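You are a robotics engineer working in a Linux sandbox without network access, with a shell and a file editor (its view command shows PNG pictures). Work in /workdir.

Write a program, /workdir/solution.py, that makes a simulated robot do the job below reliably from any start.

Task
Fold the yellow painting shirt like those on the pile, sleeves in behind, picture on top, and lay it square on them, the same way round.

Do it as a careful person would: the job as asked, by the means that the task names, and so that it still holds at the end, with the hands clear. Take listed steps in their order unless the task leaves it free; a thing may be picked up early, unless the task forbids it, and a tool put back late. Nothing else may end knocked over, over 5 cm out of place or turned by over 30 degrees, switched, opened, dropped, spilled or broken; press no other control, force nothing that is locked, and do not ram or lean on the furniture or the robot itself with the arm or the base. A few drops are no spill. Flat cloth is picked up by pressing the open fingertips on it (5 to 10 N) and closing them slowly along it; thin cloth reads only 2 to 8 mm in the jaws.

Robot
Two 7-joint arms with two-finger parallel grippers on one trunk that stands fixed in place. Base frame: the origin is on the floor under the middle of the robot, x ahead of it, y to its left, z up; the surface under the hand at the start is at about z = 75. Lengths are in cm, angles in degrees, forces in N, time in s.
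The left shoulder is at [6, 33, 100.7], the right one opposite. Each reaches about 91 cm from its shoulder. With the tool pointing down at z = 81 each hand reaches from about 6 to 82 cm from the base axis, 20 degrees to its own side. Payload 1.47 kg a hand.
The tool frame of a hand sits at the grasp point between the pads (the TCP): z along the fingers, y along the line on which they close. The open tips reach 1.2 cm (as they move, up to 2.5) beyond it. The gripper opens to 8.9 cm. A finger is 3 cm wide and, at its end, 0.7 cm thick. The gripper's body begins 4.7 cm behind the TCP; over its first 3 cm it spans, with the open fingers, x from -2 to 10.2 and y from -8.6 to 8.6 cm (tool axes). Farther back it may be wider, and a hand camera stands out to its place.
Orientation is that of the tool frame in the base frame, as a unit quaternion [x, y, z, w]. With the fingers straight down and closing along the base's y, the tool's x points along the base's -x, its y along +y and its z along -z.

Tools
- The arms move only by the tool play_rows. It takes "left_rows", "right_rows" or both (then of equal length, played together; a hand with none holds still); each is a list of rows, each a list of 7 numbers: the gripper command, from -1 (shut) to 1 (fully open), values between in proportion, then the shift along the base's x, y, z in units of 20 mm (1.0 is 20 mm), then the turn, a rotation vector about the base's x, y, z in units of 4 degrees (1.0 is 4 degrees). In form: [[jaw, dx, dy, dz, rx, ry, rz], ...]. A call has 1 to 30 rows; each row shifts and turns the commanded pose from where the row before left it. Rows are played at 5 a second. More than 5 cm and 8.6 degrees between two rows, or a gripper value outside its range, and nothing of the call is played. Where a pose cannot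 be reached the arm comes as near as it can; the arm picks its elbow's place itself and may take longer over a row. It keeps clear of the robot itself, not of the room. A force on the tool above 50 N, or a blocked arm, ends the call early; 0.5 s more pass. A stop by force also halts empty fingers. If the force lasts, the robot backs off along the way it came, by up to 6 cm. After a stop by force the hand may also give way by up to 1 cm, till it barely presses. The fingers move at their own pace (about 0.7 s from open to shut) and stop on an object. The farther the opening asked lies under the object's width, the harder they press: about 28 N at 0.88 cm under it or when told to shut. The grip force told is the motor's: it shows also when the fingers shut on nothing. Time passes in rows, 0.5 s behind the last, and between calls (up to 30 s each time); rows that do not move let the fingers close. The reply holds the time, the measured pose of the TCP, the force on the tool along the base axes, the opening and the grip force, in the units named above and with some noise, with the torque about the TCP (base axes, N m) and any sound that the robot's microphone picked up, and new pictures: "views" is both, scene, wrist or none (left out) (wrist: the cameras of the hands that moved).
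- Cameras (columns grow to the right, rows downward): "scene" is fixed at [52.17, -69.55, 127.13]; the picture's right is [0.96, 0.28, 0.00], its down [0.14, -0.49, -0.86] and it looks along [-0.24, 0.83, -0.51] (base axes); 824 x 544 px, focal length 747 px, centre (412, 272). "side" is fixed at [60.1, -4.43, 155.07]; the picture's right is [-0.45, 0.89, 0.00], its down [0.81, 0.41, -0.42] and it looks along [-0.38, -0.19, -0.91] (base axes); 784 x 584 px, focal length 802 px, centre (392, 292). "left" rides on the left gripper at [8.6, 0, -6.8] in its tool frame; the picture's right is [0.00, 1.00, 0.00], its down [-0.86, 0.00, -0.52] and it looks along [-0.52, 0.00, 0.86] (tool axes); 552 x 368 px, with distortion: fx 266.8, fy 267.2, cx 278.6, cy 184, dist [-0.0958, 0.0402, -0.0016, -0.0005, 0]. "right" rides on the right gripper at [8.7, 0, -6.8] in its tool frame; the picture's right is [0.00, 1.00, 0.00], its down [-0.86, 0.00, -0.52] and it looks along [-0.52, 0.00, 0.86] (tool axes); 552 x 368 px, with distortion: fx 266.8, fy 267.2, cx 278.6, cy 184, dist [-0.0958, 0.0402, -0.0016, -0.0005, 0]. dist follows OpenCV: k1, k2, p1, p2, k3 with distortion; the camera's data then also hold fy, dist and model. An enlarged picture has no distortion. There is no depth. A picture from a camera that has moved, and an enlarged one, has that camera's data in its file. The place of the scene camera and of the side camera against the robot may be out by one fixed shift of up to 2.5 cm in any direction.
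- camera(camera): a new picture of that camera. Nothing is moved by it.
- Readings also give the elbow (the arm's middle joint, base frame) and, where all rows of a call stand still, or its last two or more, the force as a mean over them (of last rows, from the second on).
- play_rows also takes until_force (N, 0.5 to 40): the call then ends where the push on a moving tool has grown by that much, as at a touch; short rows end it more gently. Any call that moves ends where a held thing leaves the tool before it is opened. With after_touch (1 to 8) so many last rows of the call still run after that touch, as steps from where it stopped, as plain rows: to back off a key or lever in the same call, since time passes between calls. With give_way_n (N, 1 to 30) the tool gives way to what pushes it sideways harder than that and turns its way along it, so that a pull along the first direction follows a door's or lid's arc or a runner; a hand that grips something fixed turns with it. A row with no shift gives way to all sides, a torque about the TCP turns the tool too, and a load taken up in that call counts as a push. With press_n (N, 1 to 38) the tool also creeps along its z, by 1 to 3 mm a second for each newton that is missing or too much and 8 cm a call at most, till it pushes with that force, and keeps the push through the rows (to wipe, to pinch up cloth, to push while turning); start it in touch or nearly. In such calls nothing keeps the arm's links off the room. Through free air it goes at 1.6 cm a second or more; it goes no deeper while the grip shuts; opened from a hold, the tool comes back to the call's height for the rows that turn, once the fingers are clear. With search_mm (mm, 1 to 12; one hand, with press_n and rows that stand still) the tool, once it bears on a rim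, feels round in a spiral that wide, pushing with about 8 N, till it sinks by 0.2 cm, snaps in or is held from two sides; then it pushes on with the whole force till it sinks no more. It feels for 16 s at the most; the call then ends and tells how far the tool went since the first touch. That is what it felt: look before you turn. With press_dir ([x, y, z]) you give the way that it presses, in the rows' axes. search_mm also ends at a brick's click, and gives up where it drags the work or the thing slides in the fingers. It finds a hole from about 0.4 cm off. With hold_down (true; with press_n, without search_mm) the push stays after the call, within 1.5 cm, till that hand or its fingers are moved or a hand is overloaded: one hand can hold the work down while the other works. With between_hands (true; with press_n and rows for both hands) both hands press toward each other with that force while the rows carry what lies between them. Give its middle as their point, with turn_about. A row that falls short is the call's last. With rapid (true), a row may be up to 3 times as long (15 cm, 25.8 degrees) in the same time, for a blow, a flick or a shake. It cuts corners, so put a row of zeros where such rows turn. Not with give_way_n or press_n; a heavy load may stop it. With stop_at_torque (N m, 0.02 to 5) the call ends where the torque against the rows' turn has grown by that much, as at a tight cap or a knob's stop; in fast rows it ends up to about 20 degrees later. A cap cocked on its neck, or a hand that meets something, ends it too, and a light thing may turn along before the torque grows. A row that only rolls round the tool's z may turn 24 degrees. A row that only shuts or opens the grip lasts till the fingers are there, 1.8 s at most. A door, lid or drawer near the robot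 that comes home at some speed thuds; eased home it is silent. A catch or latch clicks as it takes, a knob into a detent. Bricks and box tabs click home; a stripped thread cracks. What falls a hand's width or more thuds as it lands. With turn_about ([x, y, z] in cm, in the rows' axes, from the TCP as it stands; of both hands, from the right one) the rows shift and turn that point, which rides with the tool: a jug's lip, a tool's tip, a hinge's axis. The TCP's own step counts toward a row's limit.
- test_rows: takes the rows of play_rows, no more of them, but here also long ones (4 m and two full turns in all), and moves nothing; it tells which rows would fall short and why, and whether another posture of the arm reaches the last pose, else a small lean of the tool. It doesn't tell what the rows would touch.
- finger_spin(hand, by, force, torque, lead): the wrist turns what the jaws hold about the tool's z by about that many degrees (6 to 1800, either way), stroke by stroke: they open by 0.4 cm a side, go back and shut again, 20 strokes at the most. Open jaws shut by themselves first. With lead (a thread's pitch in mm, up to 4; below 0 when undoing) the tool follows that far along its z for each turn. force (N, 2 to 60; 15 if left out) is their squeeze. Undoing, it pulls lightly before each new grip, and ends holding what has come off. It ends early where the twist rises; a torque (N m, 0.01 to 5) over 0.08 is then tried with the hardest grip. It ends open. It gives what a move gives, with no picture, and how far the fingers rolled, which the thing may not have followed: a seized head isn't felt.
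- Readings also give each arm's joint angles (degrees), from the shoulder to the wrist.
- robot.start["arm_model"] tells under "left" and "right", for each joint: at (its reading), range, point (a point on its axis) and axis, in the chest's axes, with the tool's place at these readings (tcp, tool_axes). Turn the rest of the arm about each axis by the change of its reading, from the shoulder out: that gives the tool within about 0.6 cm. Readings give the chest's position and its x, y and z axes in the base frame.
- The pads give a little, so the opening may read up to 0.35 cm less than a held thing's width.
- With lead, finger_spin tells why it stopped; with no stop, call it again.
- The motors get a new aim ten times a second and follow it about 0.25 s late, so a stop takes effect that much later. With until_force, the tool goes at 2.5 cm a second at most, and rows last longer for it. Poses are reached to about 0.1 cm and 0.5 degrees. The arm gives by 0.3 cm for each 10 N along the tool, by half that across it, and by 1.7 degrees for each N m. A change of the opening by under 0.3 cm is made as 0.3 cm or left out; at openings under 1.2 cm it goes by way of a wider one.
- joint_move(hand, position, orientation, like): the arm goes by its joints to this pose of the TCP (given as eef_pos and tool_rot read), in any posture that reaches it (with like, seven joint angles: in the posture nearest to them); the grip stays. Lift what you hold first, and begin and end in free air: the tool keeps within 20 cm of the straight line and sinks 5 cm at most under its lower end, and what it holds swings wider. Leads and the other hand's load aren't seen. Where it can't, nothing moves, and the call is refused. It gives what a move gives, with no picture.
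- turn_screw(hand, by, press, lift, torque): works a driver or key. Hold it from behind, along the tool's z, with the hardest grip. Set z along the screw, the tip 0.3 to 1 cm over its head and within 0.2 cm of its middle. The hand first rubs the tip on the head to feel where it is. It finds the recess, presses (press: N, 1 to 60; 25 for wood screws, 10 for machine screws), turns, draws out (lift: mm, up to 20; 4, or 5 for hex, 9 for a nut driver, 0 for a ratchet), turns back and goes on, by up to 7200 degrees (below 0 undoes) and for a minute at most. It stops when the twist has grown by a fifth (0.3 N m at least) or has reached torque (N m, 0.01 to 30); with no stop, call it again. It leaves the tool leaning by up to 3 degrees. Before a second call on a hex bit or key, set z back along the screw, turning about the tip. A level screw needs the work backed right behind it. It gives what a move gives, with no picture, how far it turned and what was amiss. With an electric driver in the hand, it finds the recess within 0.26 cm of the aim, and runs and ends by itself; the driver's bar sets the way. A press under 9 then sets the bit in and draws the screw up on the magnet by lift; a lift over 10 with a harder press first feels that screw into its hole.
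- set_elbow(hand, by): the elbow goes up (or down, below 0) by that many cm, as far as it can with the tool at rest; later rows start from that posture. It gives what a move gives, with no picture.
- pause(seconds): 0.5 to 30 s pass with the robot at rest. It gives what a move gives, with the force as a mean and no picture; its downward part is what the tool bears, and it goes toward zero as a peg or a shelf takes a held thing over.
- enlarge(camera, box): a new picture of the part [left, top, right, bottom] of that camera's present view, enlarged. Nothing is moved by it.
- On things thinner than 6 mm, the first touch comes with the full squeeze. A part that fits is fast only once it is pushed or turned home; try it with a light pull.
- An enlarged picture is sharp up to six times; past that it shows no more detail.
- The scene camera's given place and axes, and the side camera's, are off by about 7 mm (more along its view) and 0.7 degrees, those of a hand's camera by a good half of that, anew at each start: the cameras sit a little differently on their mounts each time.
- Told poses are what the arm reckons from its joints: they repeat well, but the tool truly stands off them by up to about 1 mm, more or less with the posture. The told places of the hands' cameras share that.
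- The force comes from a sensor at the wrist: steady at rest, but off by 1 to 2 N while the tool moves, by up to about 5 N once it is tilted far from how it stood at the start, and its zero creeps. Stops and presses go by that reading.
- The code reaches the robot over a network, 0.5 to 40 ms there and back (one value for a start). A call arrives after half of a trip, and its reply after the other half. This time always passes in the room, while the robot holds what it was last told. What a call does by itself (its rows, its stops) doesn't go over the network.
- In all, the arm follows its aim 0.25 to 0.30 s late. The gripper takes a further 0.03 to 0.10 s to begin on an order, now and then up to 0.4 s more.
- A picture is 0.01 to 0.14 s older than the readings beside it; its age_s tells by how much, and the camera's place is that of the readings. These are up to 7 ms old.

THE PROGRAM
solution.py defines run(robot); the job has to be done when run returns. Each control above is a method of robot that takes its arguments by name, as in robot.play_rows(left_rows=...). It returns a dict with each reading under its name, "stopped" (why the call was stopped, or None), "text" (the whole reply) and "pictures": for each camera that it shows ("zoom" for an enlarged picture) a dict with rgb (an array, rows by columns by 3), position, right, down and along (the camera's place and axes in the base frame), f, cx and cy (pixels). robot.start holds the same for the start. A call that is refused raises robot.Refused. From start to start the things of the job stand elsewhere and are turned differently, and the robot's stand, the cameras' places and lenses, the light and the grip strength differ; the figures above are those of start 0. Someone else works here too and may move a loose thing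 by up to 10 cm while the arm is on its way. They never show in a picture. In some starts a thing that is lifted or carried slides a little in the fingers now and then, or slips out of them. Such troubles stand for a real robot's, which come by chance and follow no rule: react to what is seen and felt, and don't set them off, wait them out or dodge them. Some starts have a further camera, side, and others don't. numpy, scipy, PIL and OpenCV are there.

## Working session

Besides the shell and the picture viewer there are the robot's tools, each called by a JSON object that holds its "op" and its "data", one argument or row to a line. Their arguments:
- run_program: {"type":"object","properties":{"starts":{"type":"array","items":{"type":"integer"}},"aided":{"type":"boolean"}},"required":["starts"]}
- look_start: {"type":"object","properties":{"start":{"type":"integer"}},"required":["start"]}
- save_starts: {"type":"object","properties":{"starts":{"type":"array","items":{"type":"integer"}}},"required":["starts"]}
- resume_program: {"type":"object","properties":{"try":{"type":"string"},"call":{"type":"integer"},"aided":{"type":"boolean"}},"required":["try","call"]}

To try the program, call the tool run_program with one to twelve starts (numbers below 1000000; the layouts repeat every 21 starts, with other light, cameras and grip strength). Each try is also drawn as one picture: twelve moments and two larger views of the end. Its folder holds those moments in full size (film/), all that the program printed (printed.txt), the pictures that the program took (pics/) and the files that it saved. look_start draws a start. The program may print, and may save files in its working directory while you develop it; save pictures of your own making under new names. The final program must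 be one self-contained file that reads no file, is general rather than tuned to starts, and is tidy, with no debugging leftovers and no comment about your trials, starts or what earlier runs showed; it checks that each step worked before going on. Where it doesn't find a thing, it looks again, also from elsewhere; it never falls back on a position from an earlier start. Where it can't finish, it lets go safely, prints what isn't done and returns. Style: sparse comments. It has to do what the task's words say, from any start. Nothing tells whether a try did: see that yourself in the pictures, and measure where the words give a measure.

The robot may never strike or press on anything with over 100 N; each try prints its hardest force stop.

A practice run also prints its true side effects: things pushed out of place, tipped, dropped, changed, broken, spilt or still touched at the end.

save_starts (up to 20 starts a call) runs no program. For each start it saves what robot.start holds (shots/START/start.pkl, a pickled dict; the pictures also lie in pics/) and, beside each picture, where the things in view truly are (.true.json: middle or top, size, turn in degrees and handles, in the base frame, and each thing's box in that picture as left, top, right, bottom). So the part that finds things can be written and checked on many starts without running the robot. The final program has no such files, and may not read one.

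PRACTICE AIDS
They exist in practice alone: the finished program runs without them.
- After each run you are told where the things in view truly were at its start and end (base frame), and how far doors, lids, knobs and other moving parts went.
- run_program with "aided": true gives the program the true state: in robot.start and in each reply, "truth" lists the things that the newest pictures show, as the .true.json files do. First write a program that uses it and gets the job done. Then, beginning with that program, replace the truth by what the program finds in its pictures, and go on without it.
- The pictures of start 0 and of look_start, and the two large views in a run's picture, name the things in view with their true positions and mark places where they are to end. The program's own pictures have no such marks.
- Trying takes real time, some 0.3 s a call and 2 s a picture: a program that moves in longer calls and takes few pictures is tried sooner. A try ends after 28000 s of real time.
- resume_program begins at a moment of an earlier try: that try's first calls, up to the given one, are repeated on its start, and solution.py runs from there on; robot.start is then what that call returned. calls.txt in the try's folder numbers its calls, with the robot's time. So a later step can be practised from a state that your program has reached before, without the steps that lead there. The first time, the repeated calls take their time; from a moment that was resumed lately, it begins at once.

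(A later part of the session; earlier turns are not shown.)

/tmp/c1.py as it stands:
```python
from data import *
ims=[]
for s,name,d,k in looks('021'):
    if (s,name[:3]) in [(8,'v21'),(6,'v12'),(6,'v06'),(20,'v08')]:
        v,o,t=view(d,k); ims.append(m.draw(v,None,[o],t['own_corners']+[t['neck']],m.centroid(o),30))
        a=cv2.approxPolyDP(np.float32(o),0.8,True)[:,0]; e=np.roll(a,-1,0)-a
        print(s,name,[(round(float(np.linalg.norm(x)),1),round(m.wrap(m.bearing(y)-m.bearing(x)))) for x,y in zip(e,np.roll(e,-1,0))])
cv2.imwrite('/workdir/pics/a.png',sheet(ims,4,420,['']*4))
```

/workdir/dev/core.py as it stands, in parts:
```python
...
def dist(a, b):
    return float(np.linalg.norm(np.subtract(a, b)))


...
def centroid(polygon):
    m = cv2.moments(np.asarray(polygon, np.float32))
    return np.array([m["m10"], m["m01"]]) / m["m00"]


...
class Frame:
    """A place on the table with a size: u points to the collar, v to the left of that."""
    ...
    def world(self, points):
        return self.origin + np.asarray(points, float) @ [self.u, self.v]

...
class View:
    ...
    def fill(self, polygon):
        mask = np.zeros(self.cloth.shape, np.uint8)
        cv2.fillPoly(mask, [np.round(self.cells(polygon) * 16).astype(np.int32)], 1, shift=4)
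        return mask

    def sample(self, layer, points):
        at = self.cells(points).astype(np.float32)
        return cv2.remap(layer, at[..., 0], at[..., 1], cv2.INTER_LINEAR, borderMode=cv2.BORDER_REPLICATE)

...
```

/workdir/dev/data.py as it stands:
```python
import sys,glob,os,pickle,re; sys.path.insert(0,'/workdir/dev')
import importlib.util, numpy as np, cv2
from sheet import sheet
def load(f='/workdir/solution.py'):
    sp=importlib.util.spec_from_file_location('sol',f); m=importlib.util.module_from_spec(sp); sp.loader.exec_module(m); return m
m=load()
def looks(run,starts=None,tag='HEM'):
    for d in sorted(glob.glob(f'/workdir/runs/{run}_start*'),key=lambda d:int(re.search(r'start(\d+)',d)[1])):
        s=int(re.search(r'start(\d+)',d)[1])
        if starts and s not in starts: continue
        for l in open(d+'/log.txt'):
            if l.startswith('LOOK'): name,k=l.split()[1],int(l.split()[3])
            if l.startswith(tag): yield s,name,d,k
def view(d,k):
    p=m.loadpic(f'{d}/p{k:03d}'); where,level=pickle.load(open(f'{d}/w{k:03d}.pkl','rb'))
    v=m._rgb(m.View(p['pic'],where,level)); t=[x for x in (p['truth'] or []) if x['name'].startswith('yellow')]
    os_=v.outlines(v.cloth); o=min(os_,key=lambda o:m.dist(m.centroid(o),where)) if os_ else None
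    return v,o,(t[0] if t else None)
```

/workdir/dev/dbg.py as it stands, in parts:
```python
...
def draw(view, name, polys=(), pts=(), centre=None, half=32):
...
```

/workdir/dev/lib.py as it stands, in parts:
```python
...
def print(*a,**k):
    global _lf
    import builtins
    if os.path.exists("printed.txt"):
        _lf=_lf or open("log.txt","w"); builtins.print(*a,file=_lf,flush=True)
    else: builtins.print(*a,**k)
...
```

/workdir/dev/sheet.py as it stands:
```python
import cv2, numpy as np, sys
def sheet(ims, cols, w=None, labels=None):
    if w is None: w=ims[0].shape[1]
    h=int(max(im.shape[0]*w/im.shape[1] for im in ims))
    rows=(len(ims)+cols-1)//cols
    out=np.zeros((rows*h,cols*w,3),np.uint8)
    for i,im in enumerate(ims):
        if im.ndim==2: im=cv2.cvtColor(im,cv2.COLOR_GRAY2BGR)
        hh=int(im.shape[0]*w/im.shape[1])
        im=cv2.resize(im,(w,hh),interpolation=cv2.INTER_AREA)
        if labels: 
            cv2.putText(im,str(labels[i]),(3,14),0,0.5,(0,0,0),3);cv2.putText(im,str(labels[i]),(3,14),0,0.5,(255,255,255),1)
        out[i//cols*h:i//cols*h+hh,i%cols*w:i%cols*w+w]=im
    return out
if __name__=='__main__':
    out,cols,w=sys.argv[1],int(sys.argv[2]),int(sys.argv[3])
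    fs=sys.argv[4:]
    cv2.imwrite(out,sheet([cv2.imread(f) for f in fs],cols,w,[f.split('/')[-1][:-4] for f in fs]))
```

View /workdir/pics/a.png

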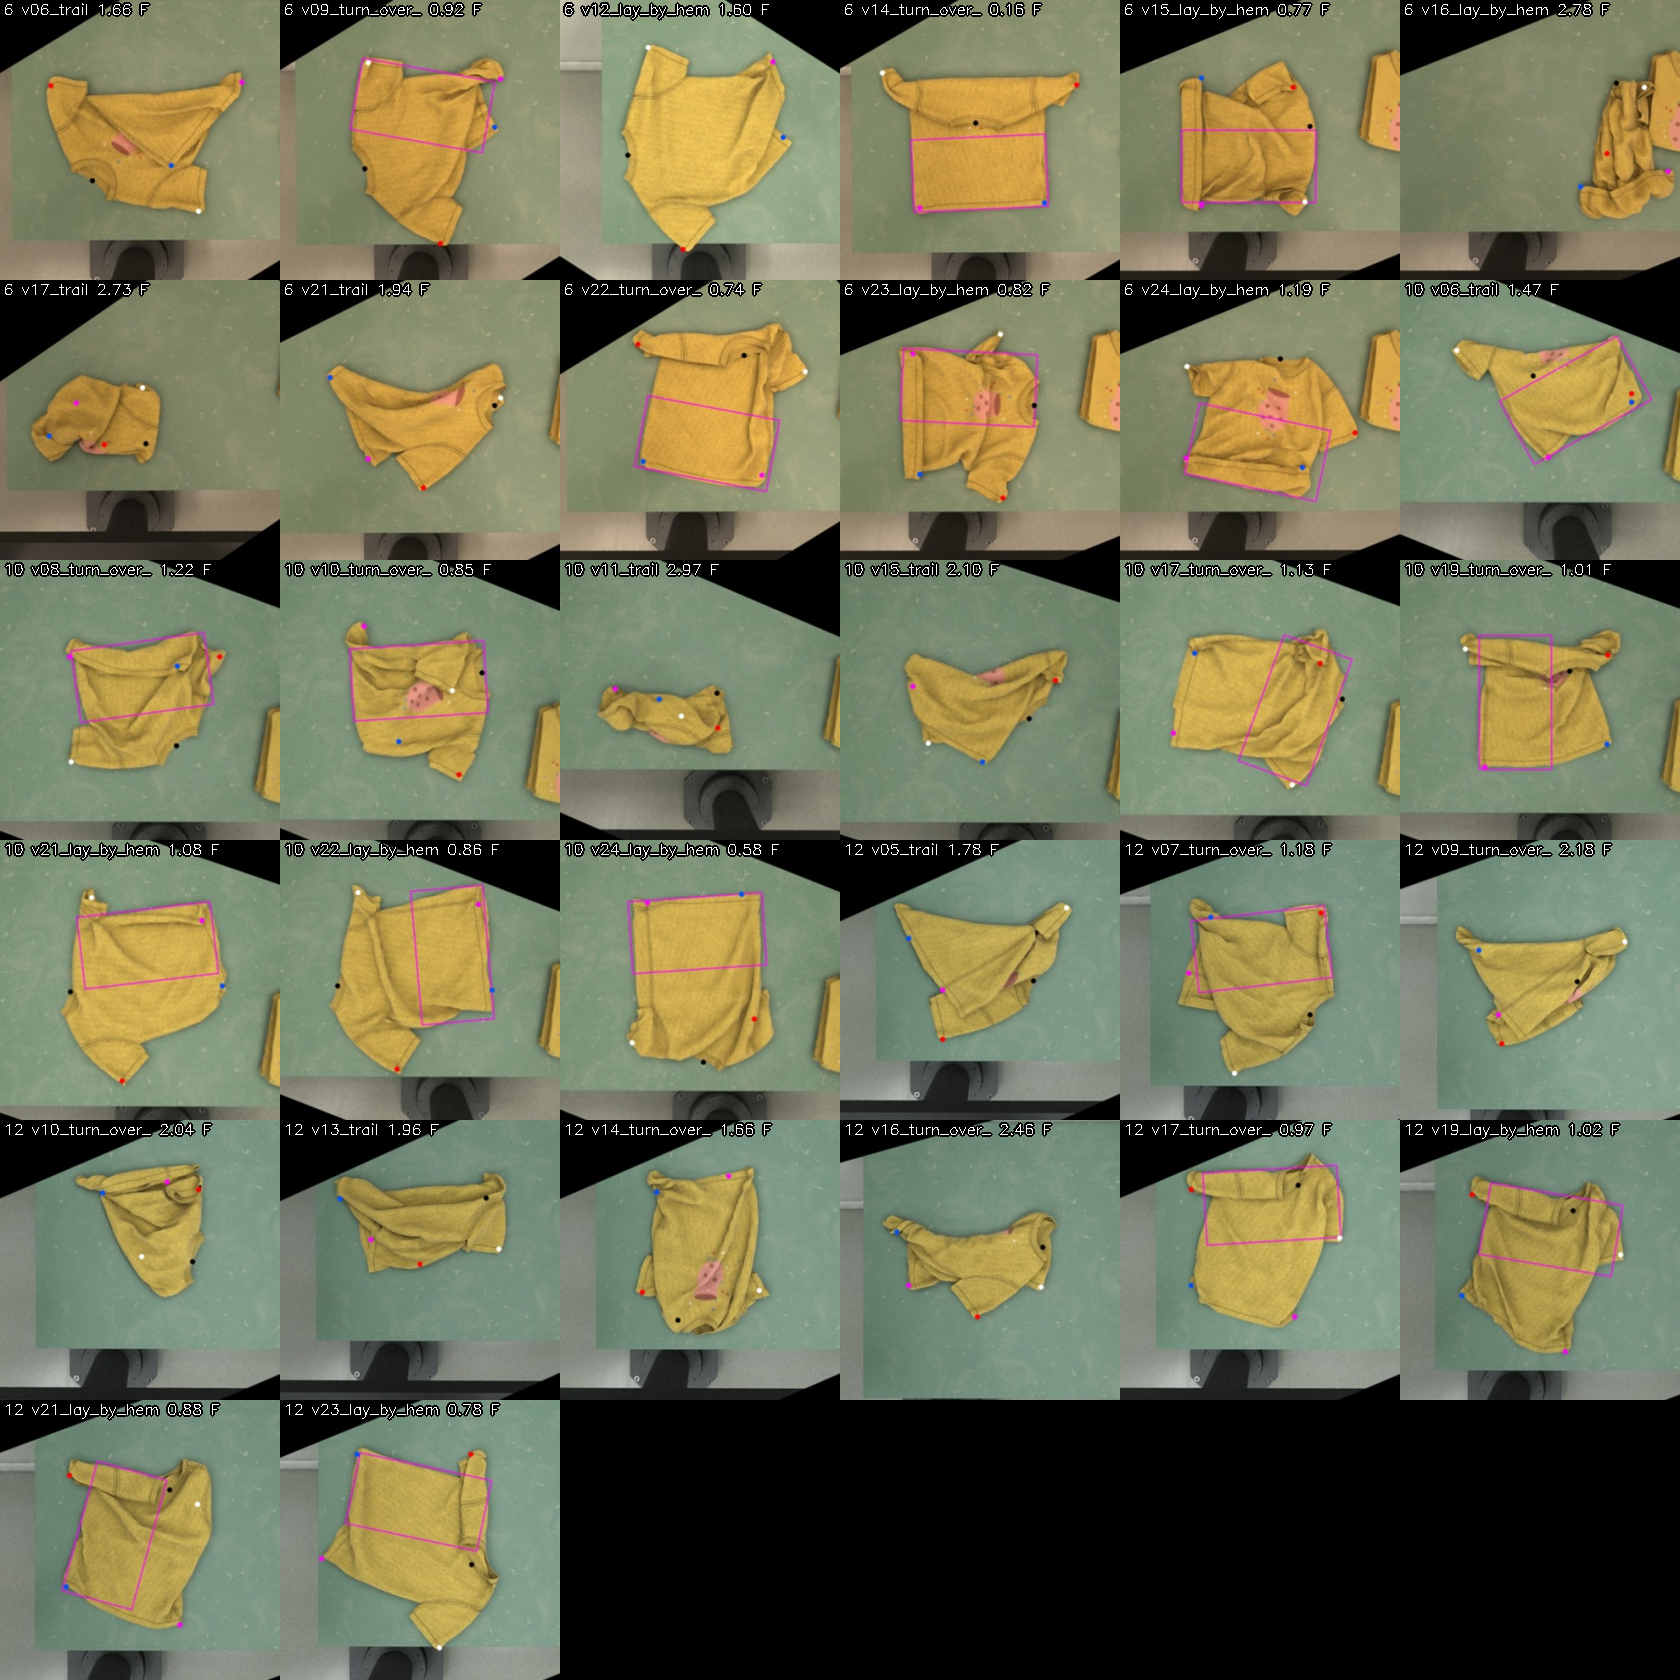

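```bash
cd /workdir; cp /tmp/c1.py dev/t1.py; python3 dev/t1.py
```

```text
6 v06_trail [(8.8, 62), (3.9, -86), (9.8, -17), (9.9, 41), (5.0, 100), (2.8, 33), (4.0, -33), (13.9, -8), (16.2, -77), (3.5, 66), (6.5, 35), (2.0, 63), (6.8, 24), (15.8, 47), (5.2, -28), (6.0, 42), (20.6, 28), (2.3, 67)]
6 v12_lay_by_hem [(9.6, 69), (3.8, -93), (10.6, 26), (14.3, 84), (5.4, -55), (10.0, 38), (8.4, 97), (9.7, -33), (11.2, -89), (3.8, 67), (8.1, 57), (2.2, 39), (19.9, 34), (6.3, -30), (5.1, 48), (12.9, 12), (9.6, 90)]
8 v21_turn_over_tip [(20.2, 18), (9.6, 25), (2.0, 48), (19.8, -85), (4.0, 58), (7.0, 37), (2.7, 65), (21.7, 35), (6.1, -33), (3.6, 42), (9.0, -43), (3.3, 69), (1.9, -62), (2.6, 121), (7.6, 52), (4.1, -74), (24.3, 87)]
20 v08_turn_over_tip [(8.8, 77), (3.0, -73), (1.1, -33), (23.3, 88), (23.8, -17), (5.6, 103), (24.0, -26), (10.6, 34), (2.3, 80), (4.0, -27), (11.8, 41), (4.0, -27), (7.2, 39), (14.3, 19), (8.1, 79)]
```

```bash
cd /workdir; cat > dev/t2.py <<'E'
from data import *
import itertools
def depthmap(view,outline):
    inside=view.fill(outline)
    return m.CELL*(cv2.distanceTransform(inside,cv2.DIST_L2,5)-cv2.distanceTransform(1-inside,cv2.DIST_L2,5))
def fit(view,outline,rim,body,chord,n=10,depth=None):
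    model=np.array(rim+body)@[1,1j]
    def misfit(poses):
        at=(poses[:,:2]@[1,1j])[:,None]+np.exp(1j*np.radians(poses[:,2:]))*model
        found=view.sample(depth,np.stack([at.real,at.imag],-1))
        return np.sqrt((np.minimum(abs(found[:,:len(rim)]),5)**2).mean(1))+0.5*np.clip(-found[:,len(rim):],0,5).mean(1)
    chords=np.roll(outline,-chord,0)-np.roll(outline,chord,0)
    seeds=np.c_[outline,np.degrees(np.arctan2(chords[:,1],chords[:,0]))+90][::chord//4]
    steps=np.array(list(itertools.product(range(-2,3),repeat=3)))*[1,1,60/chord**.75]
    fits=[]
    for pose in seeds[np.argsort(misfit(seeds))[:n]]:
        for size in (1.0,0.5,0.25,0.1):
            c=pose+size*steps; pose=c[np.argmin(misfit(c))]
        fits.append((misfit(np.array([pose]))[0],tuple(pose)))
    return sorted(fits)
if __name__=='__main__':
  R=[];ims=[];L=[]
  for s,name,d,k in looks('021'):
    v,o,t=view(d,k); dep=depthmap(v,o); F=[]
    for sg in (1,-1):
        rim=[(0,x) for x in np.linspace(-4.2,4.2,5)]+[(u,sg*(4.9+.08*u)) for u in (1,3,5,7,9,11)]+[(u,-sg*(4.9+.15*u)) for u in (1,2,3)]
        body=[(u,x) for u in (3,7,11,15) for x in(-3,0,3)]
        F+=[(e,p,sg) for e,p in fit(v,o,rim,body,15,depth=dep)]
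    F.sort(); e,p,sg=F[0]; fr=m.Frame(p[:2],p[2]); c=fr.world([0,sg*5]); c2=fr.world([0,-sg*5])
    dd=min(m.dist(c,x[:2]) for x in t['own_corners'][2:]); d2=min(m.dist(c2,x[:2]) for x in t['own_corners'][2:])
    R.append((e,dd,d2,s,name))
    if e<.62 and dd>2.5: ims.append(m.draw(v,None,[fr.world([(11,sg*5.8),(0,sg*5),(0,-sg*5),(3,-sg*5.4)])],t['own_corners']+[t['neck']],m.centroid(o),30)); L.append(f'{s} {name[:3]} {e:.2f}')
  R.sort(); print(' '.join(f"{e:.2f}{'+' if dd<2.5 else '~' if d2<2.5 else '-'}" for e,dd,d2,s,n in R))
  o=np.argsort([float(l.split()[-1]) for l in L])
  cv2.imwrite('/workdir/pics/a.png',sheet([ims[i] for i in o],8,210,[L[i] for i in o]))
E
time python3 dev/t2.py
```

```text
0.15+ 0.17+ 0.18+ 0.18+ 0.21+ 0.21+ 0.22+ 0.25+ 0.26+ 0.27+ 0.27+ 0.28+ 0.29+ 0.29+ 0.30+ 0.30+ 0.30+ 0.30+ 0.31+ 0.32+ 0.36+ 0.38+ 0.40+ 0.40- 0.40+ 0.41- 0.42~ 0.42+ 0.44+ 0.46+ 0.47- 0.47+ 0.48- 0.48- 0.48- 0.49- 0.49+ 0.49- 0.49- 0.50- 0.50- 0.50- 0.51+ 0.51- 0.51- 0.51- 0.51- 0.51- 0.53+ 0.54+ 0.56+ 0.57+ 0.58+ 0.58- 0.58+ 0.58+ 0.59+ 0.59- 0.59- 0.60- 0.60- 0.61- 0.61~ 0.61- 0.62+ 0.62+ 0.62+ 0.62- 0.62- 0.62- 0.62- 0.63- 0.63+ 0.63- 0.65- 0.65- 0.66- 0.66- 0.66- 0.66- 0.67- 0.67- 0.68- 0.68- 0.69- 0.69- 0.69- 0.70- 0.70+ 0.70+ 0.71- 0.71- 0.71- 0.71- 0.71- 0.72- 0.72+ 0.72- 0.72+ 0.73- 0.73- 0.73- 0.73- 0.74- 0.74- 0.75- 0.75- 0.75- 0.79- 0.82- 0.84-
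real	0m5.617s
user	0m4.960s
sys	0m1.275s
```

```bash
cd /workdir; cat > dev/t3.py <<'E'
from t2 import *
R=[]
for s,name,d,k in looks('021'):
    v,o,t=view(d,k); dep=depthmap(v,o)
    rim=[(0,x) for x in np.linspace(-14.5,14.5,11)]+[(u,sg*m.HEM/2) for u in np.linspace(1.5,17,6) for sg in (1,-1)]
    body=list(itertools.product(np.linspace(6,24,4),np.linspace(-12,12,4)))
    e,p=fit(v,o,rim,body,45,depth=dep)[0]; fr=m.Frame(p[:2],p[2])
    dd=max(min(m.dist(fr.world([0,sg*15.5]),x[:2]) for x in t['own_corners'][:2]) for sg in(1,-1))
    R.append((e,dd,s,name))
R.sort(); print(' '.join(f"{e:.2f}{'+' if dd<3.5 else '~' if dd<7.5 else '-'}{s}{n[:3]}{n[4]}" for e,dd,s,n in R if e<1.7))
E
python3 dev/t3.py
```

```text
0.18+14v08t 0.19+6v14t 0.28~16v08l 0.30+2v08t 0.31+16v06t 0.33~2v09l 0.34+3v15l 0.35-4v08l 0.38~2v12l 0.38+20v10l 0.39+16v13l 0.41+0v05t 0.44~2v11l 0.45+20v08t 0.45+16v11l 0.47+14v09l 0.47+16v12l 0.48~2v14l 0.51+0v10l 0.52~2v16l 0.57~1v17l 0.58+8v09t 0.59~0v07l 0.60~0v08l 0.61-4v07t 0.63~1v15l 0.63-10v10t 0.65~8v22l 0.68~1v13l 0.68-4v14l 0.69~8v21t 0.70-4v10l 0.71+3v13t 0.72-4v12l 0.73-4v16l 0.77~10v24l 0.80-6v15l 0.84~8v10l 0.84~6v22t 0.87~4v24t 0.91~1v11l 0.92~4v20t 0.96-12v23l 0.98-6v23l 0.98~1v09l 0.99-1v07t 1.01-12v21l 1.02-12v17t 1.04-4v26l 1.06-10v08t 1.07+3v12t 1.08-10v19t 1.09~16v09l 1.10-8v17t 1.10-6v09t 1.15~10v22l 1.24-8v11l 1.25-10v21l 1.25-2v18t 1.27-4v18t 1.28~10v06t 1.29-3v07t 1.29-12v19l 1.38-10v17t 1.39-2v22t 1.42-6v24l 1.43-12v07t 1.48~8v19l 1.55-4v05t 1.68~2v06t 1.69-1v20t
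```

```bash
cd /workdir; cat > dev/t4.py <<'E'
from t2 import *
for low,up in (((1,2,3),(1,3,5,7,9,11)),((0.8,1.6),(1,3,5,7,9,11,13))):
  print()
  for s,name,d,k in looks('021'):
    if 'trail' not in name: continue
    v,o,t=view(d,k); dep=depthmap(v,o); F=[]
    for sg in (1,-1):
        rim=[(0,x) for x in np.linspace(-4.2,4.2,5)]+[(u,sg*(4.9+.08*u)) for u in up]+[(u,-sg*(4.9+.15*u)) for u in low]
        body=[(u,x) for u in (3,7,11,15) for x in(-3,0,3)]
        F+=[(e,p,sg) for e,p in fit(v,o,rim,body,15,n=16,depth=dep)]
    F.sort(); out=[];seen=[]
    for e,p,sg in F:
        fr=m.Frame(p[:2],p[2]); c=fr.world([0,sg*5])
        if e>.7 or any(m.dist(fr.origin,x)<6 for x in seen): continue
        seen.append(fr.origin); dd=min(m.dist(c,x[:2]) for x in t['own_corners'][2:])
        out.append(f"{e:.2f}{'+' if dd<2.5 else '-'}{'' if c[0]<o[:,0].max()-12 else 'e'}")
    print(f'{s}{name[:3]}:',*out,end=' | ')
E
python3 dev/t4.py
```

```text
0v05: | 1v06: 0.18+ | 1v24: 0.22+ | 2v05: 0.29+ 0.54-e 0.67+ | 2v21: 0.27+ 0.54-e 0.60- 0.61-e | 3v06: 0.51- 0.52-e 0.69- | 3v12: 0.60- 0.64- | 4v05: 0.42-e | 4v24: 0.58-e | 6v06: 0.30+ 0.68+e | 6v17: 0.51- | 6v21: 0.47+ 0.63+ | 8v06: | 8v12: 0.40- 0.68- | 8v16: | 10v06: | 10v11: 0.69-e 0.70- | 10v15: | 12v05: 0.21+ | 12v13: 0.62+ 0.66+ | 14v06: 0.15+ 0.67- | 16v06: | 20v06: 0.18+ 0.70+ | 
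0v05: 0.41- 0.42- 0.55- 0.59- | 1v06: 0.22+ 0.61+ | 1v24: 0.25+ 0.60+ | 2v05: 0.23+ 0.41+ 0.55-e | 2v21: 0.29+ 0.44+ 0.45- 0.45- 0.46-e 0.54-e | 3v06: 0.23- 0.46- 0.55-e | 3v12: 0.31- 0.36- 0.37- 0.42- | 4v05: 0.37-e 0.70-e | 4v24: 0.62-e | 6v06: 0.29+ 0.69+e | 6v17: 0.48-e 0.50- 0.52- 0.55- 0.56-e | 6v21: 0.30+ 0.53+ | 8v06: | 8v12: 0.50- 0.57- | 8v16: 0.53+ 0.62+ | 10v06: 0.49- 0.61-e 0.61- 0.64- 0.64-e 0.67- | 10v11: 0.57-e 0.63-e | 10v15: 0.54- 0.57- | 12v05: 0.24+ 0.61+ | 12v13: 0.37+ 0.48+ 0.54- 0.63- 0.66-e | 14v06: 0.24+ 0.53- | 16v06: 0.44- 0.44- 0.50- 0.54- | 20v06: 0.21+ 0.55+ | 
```

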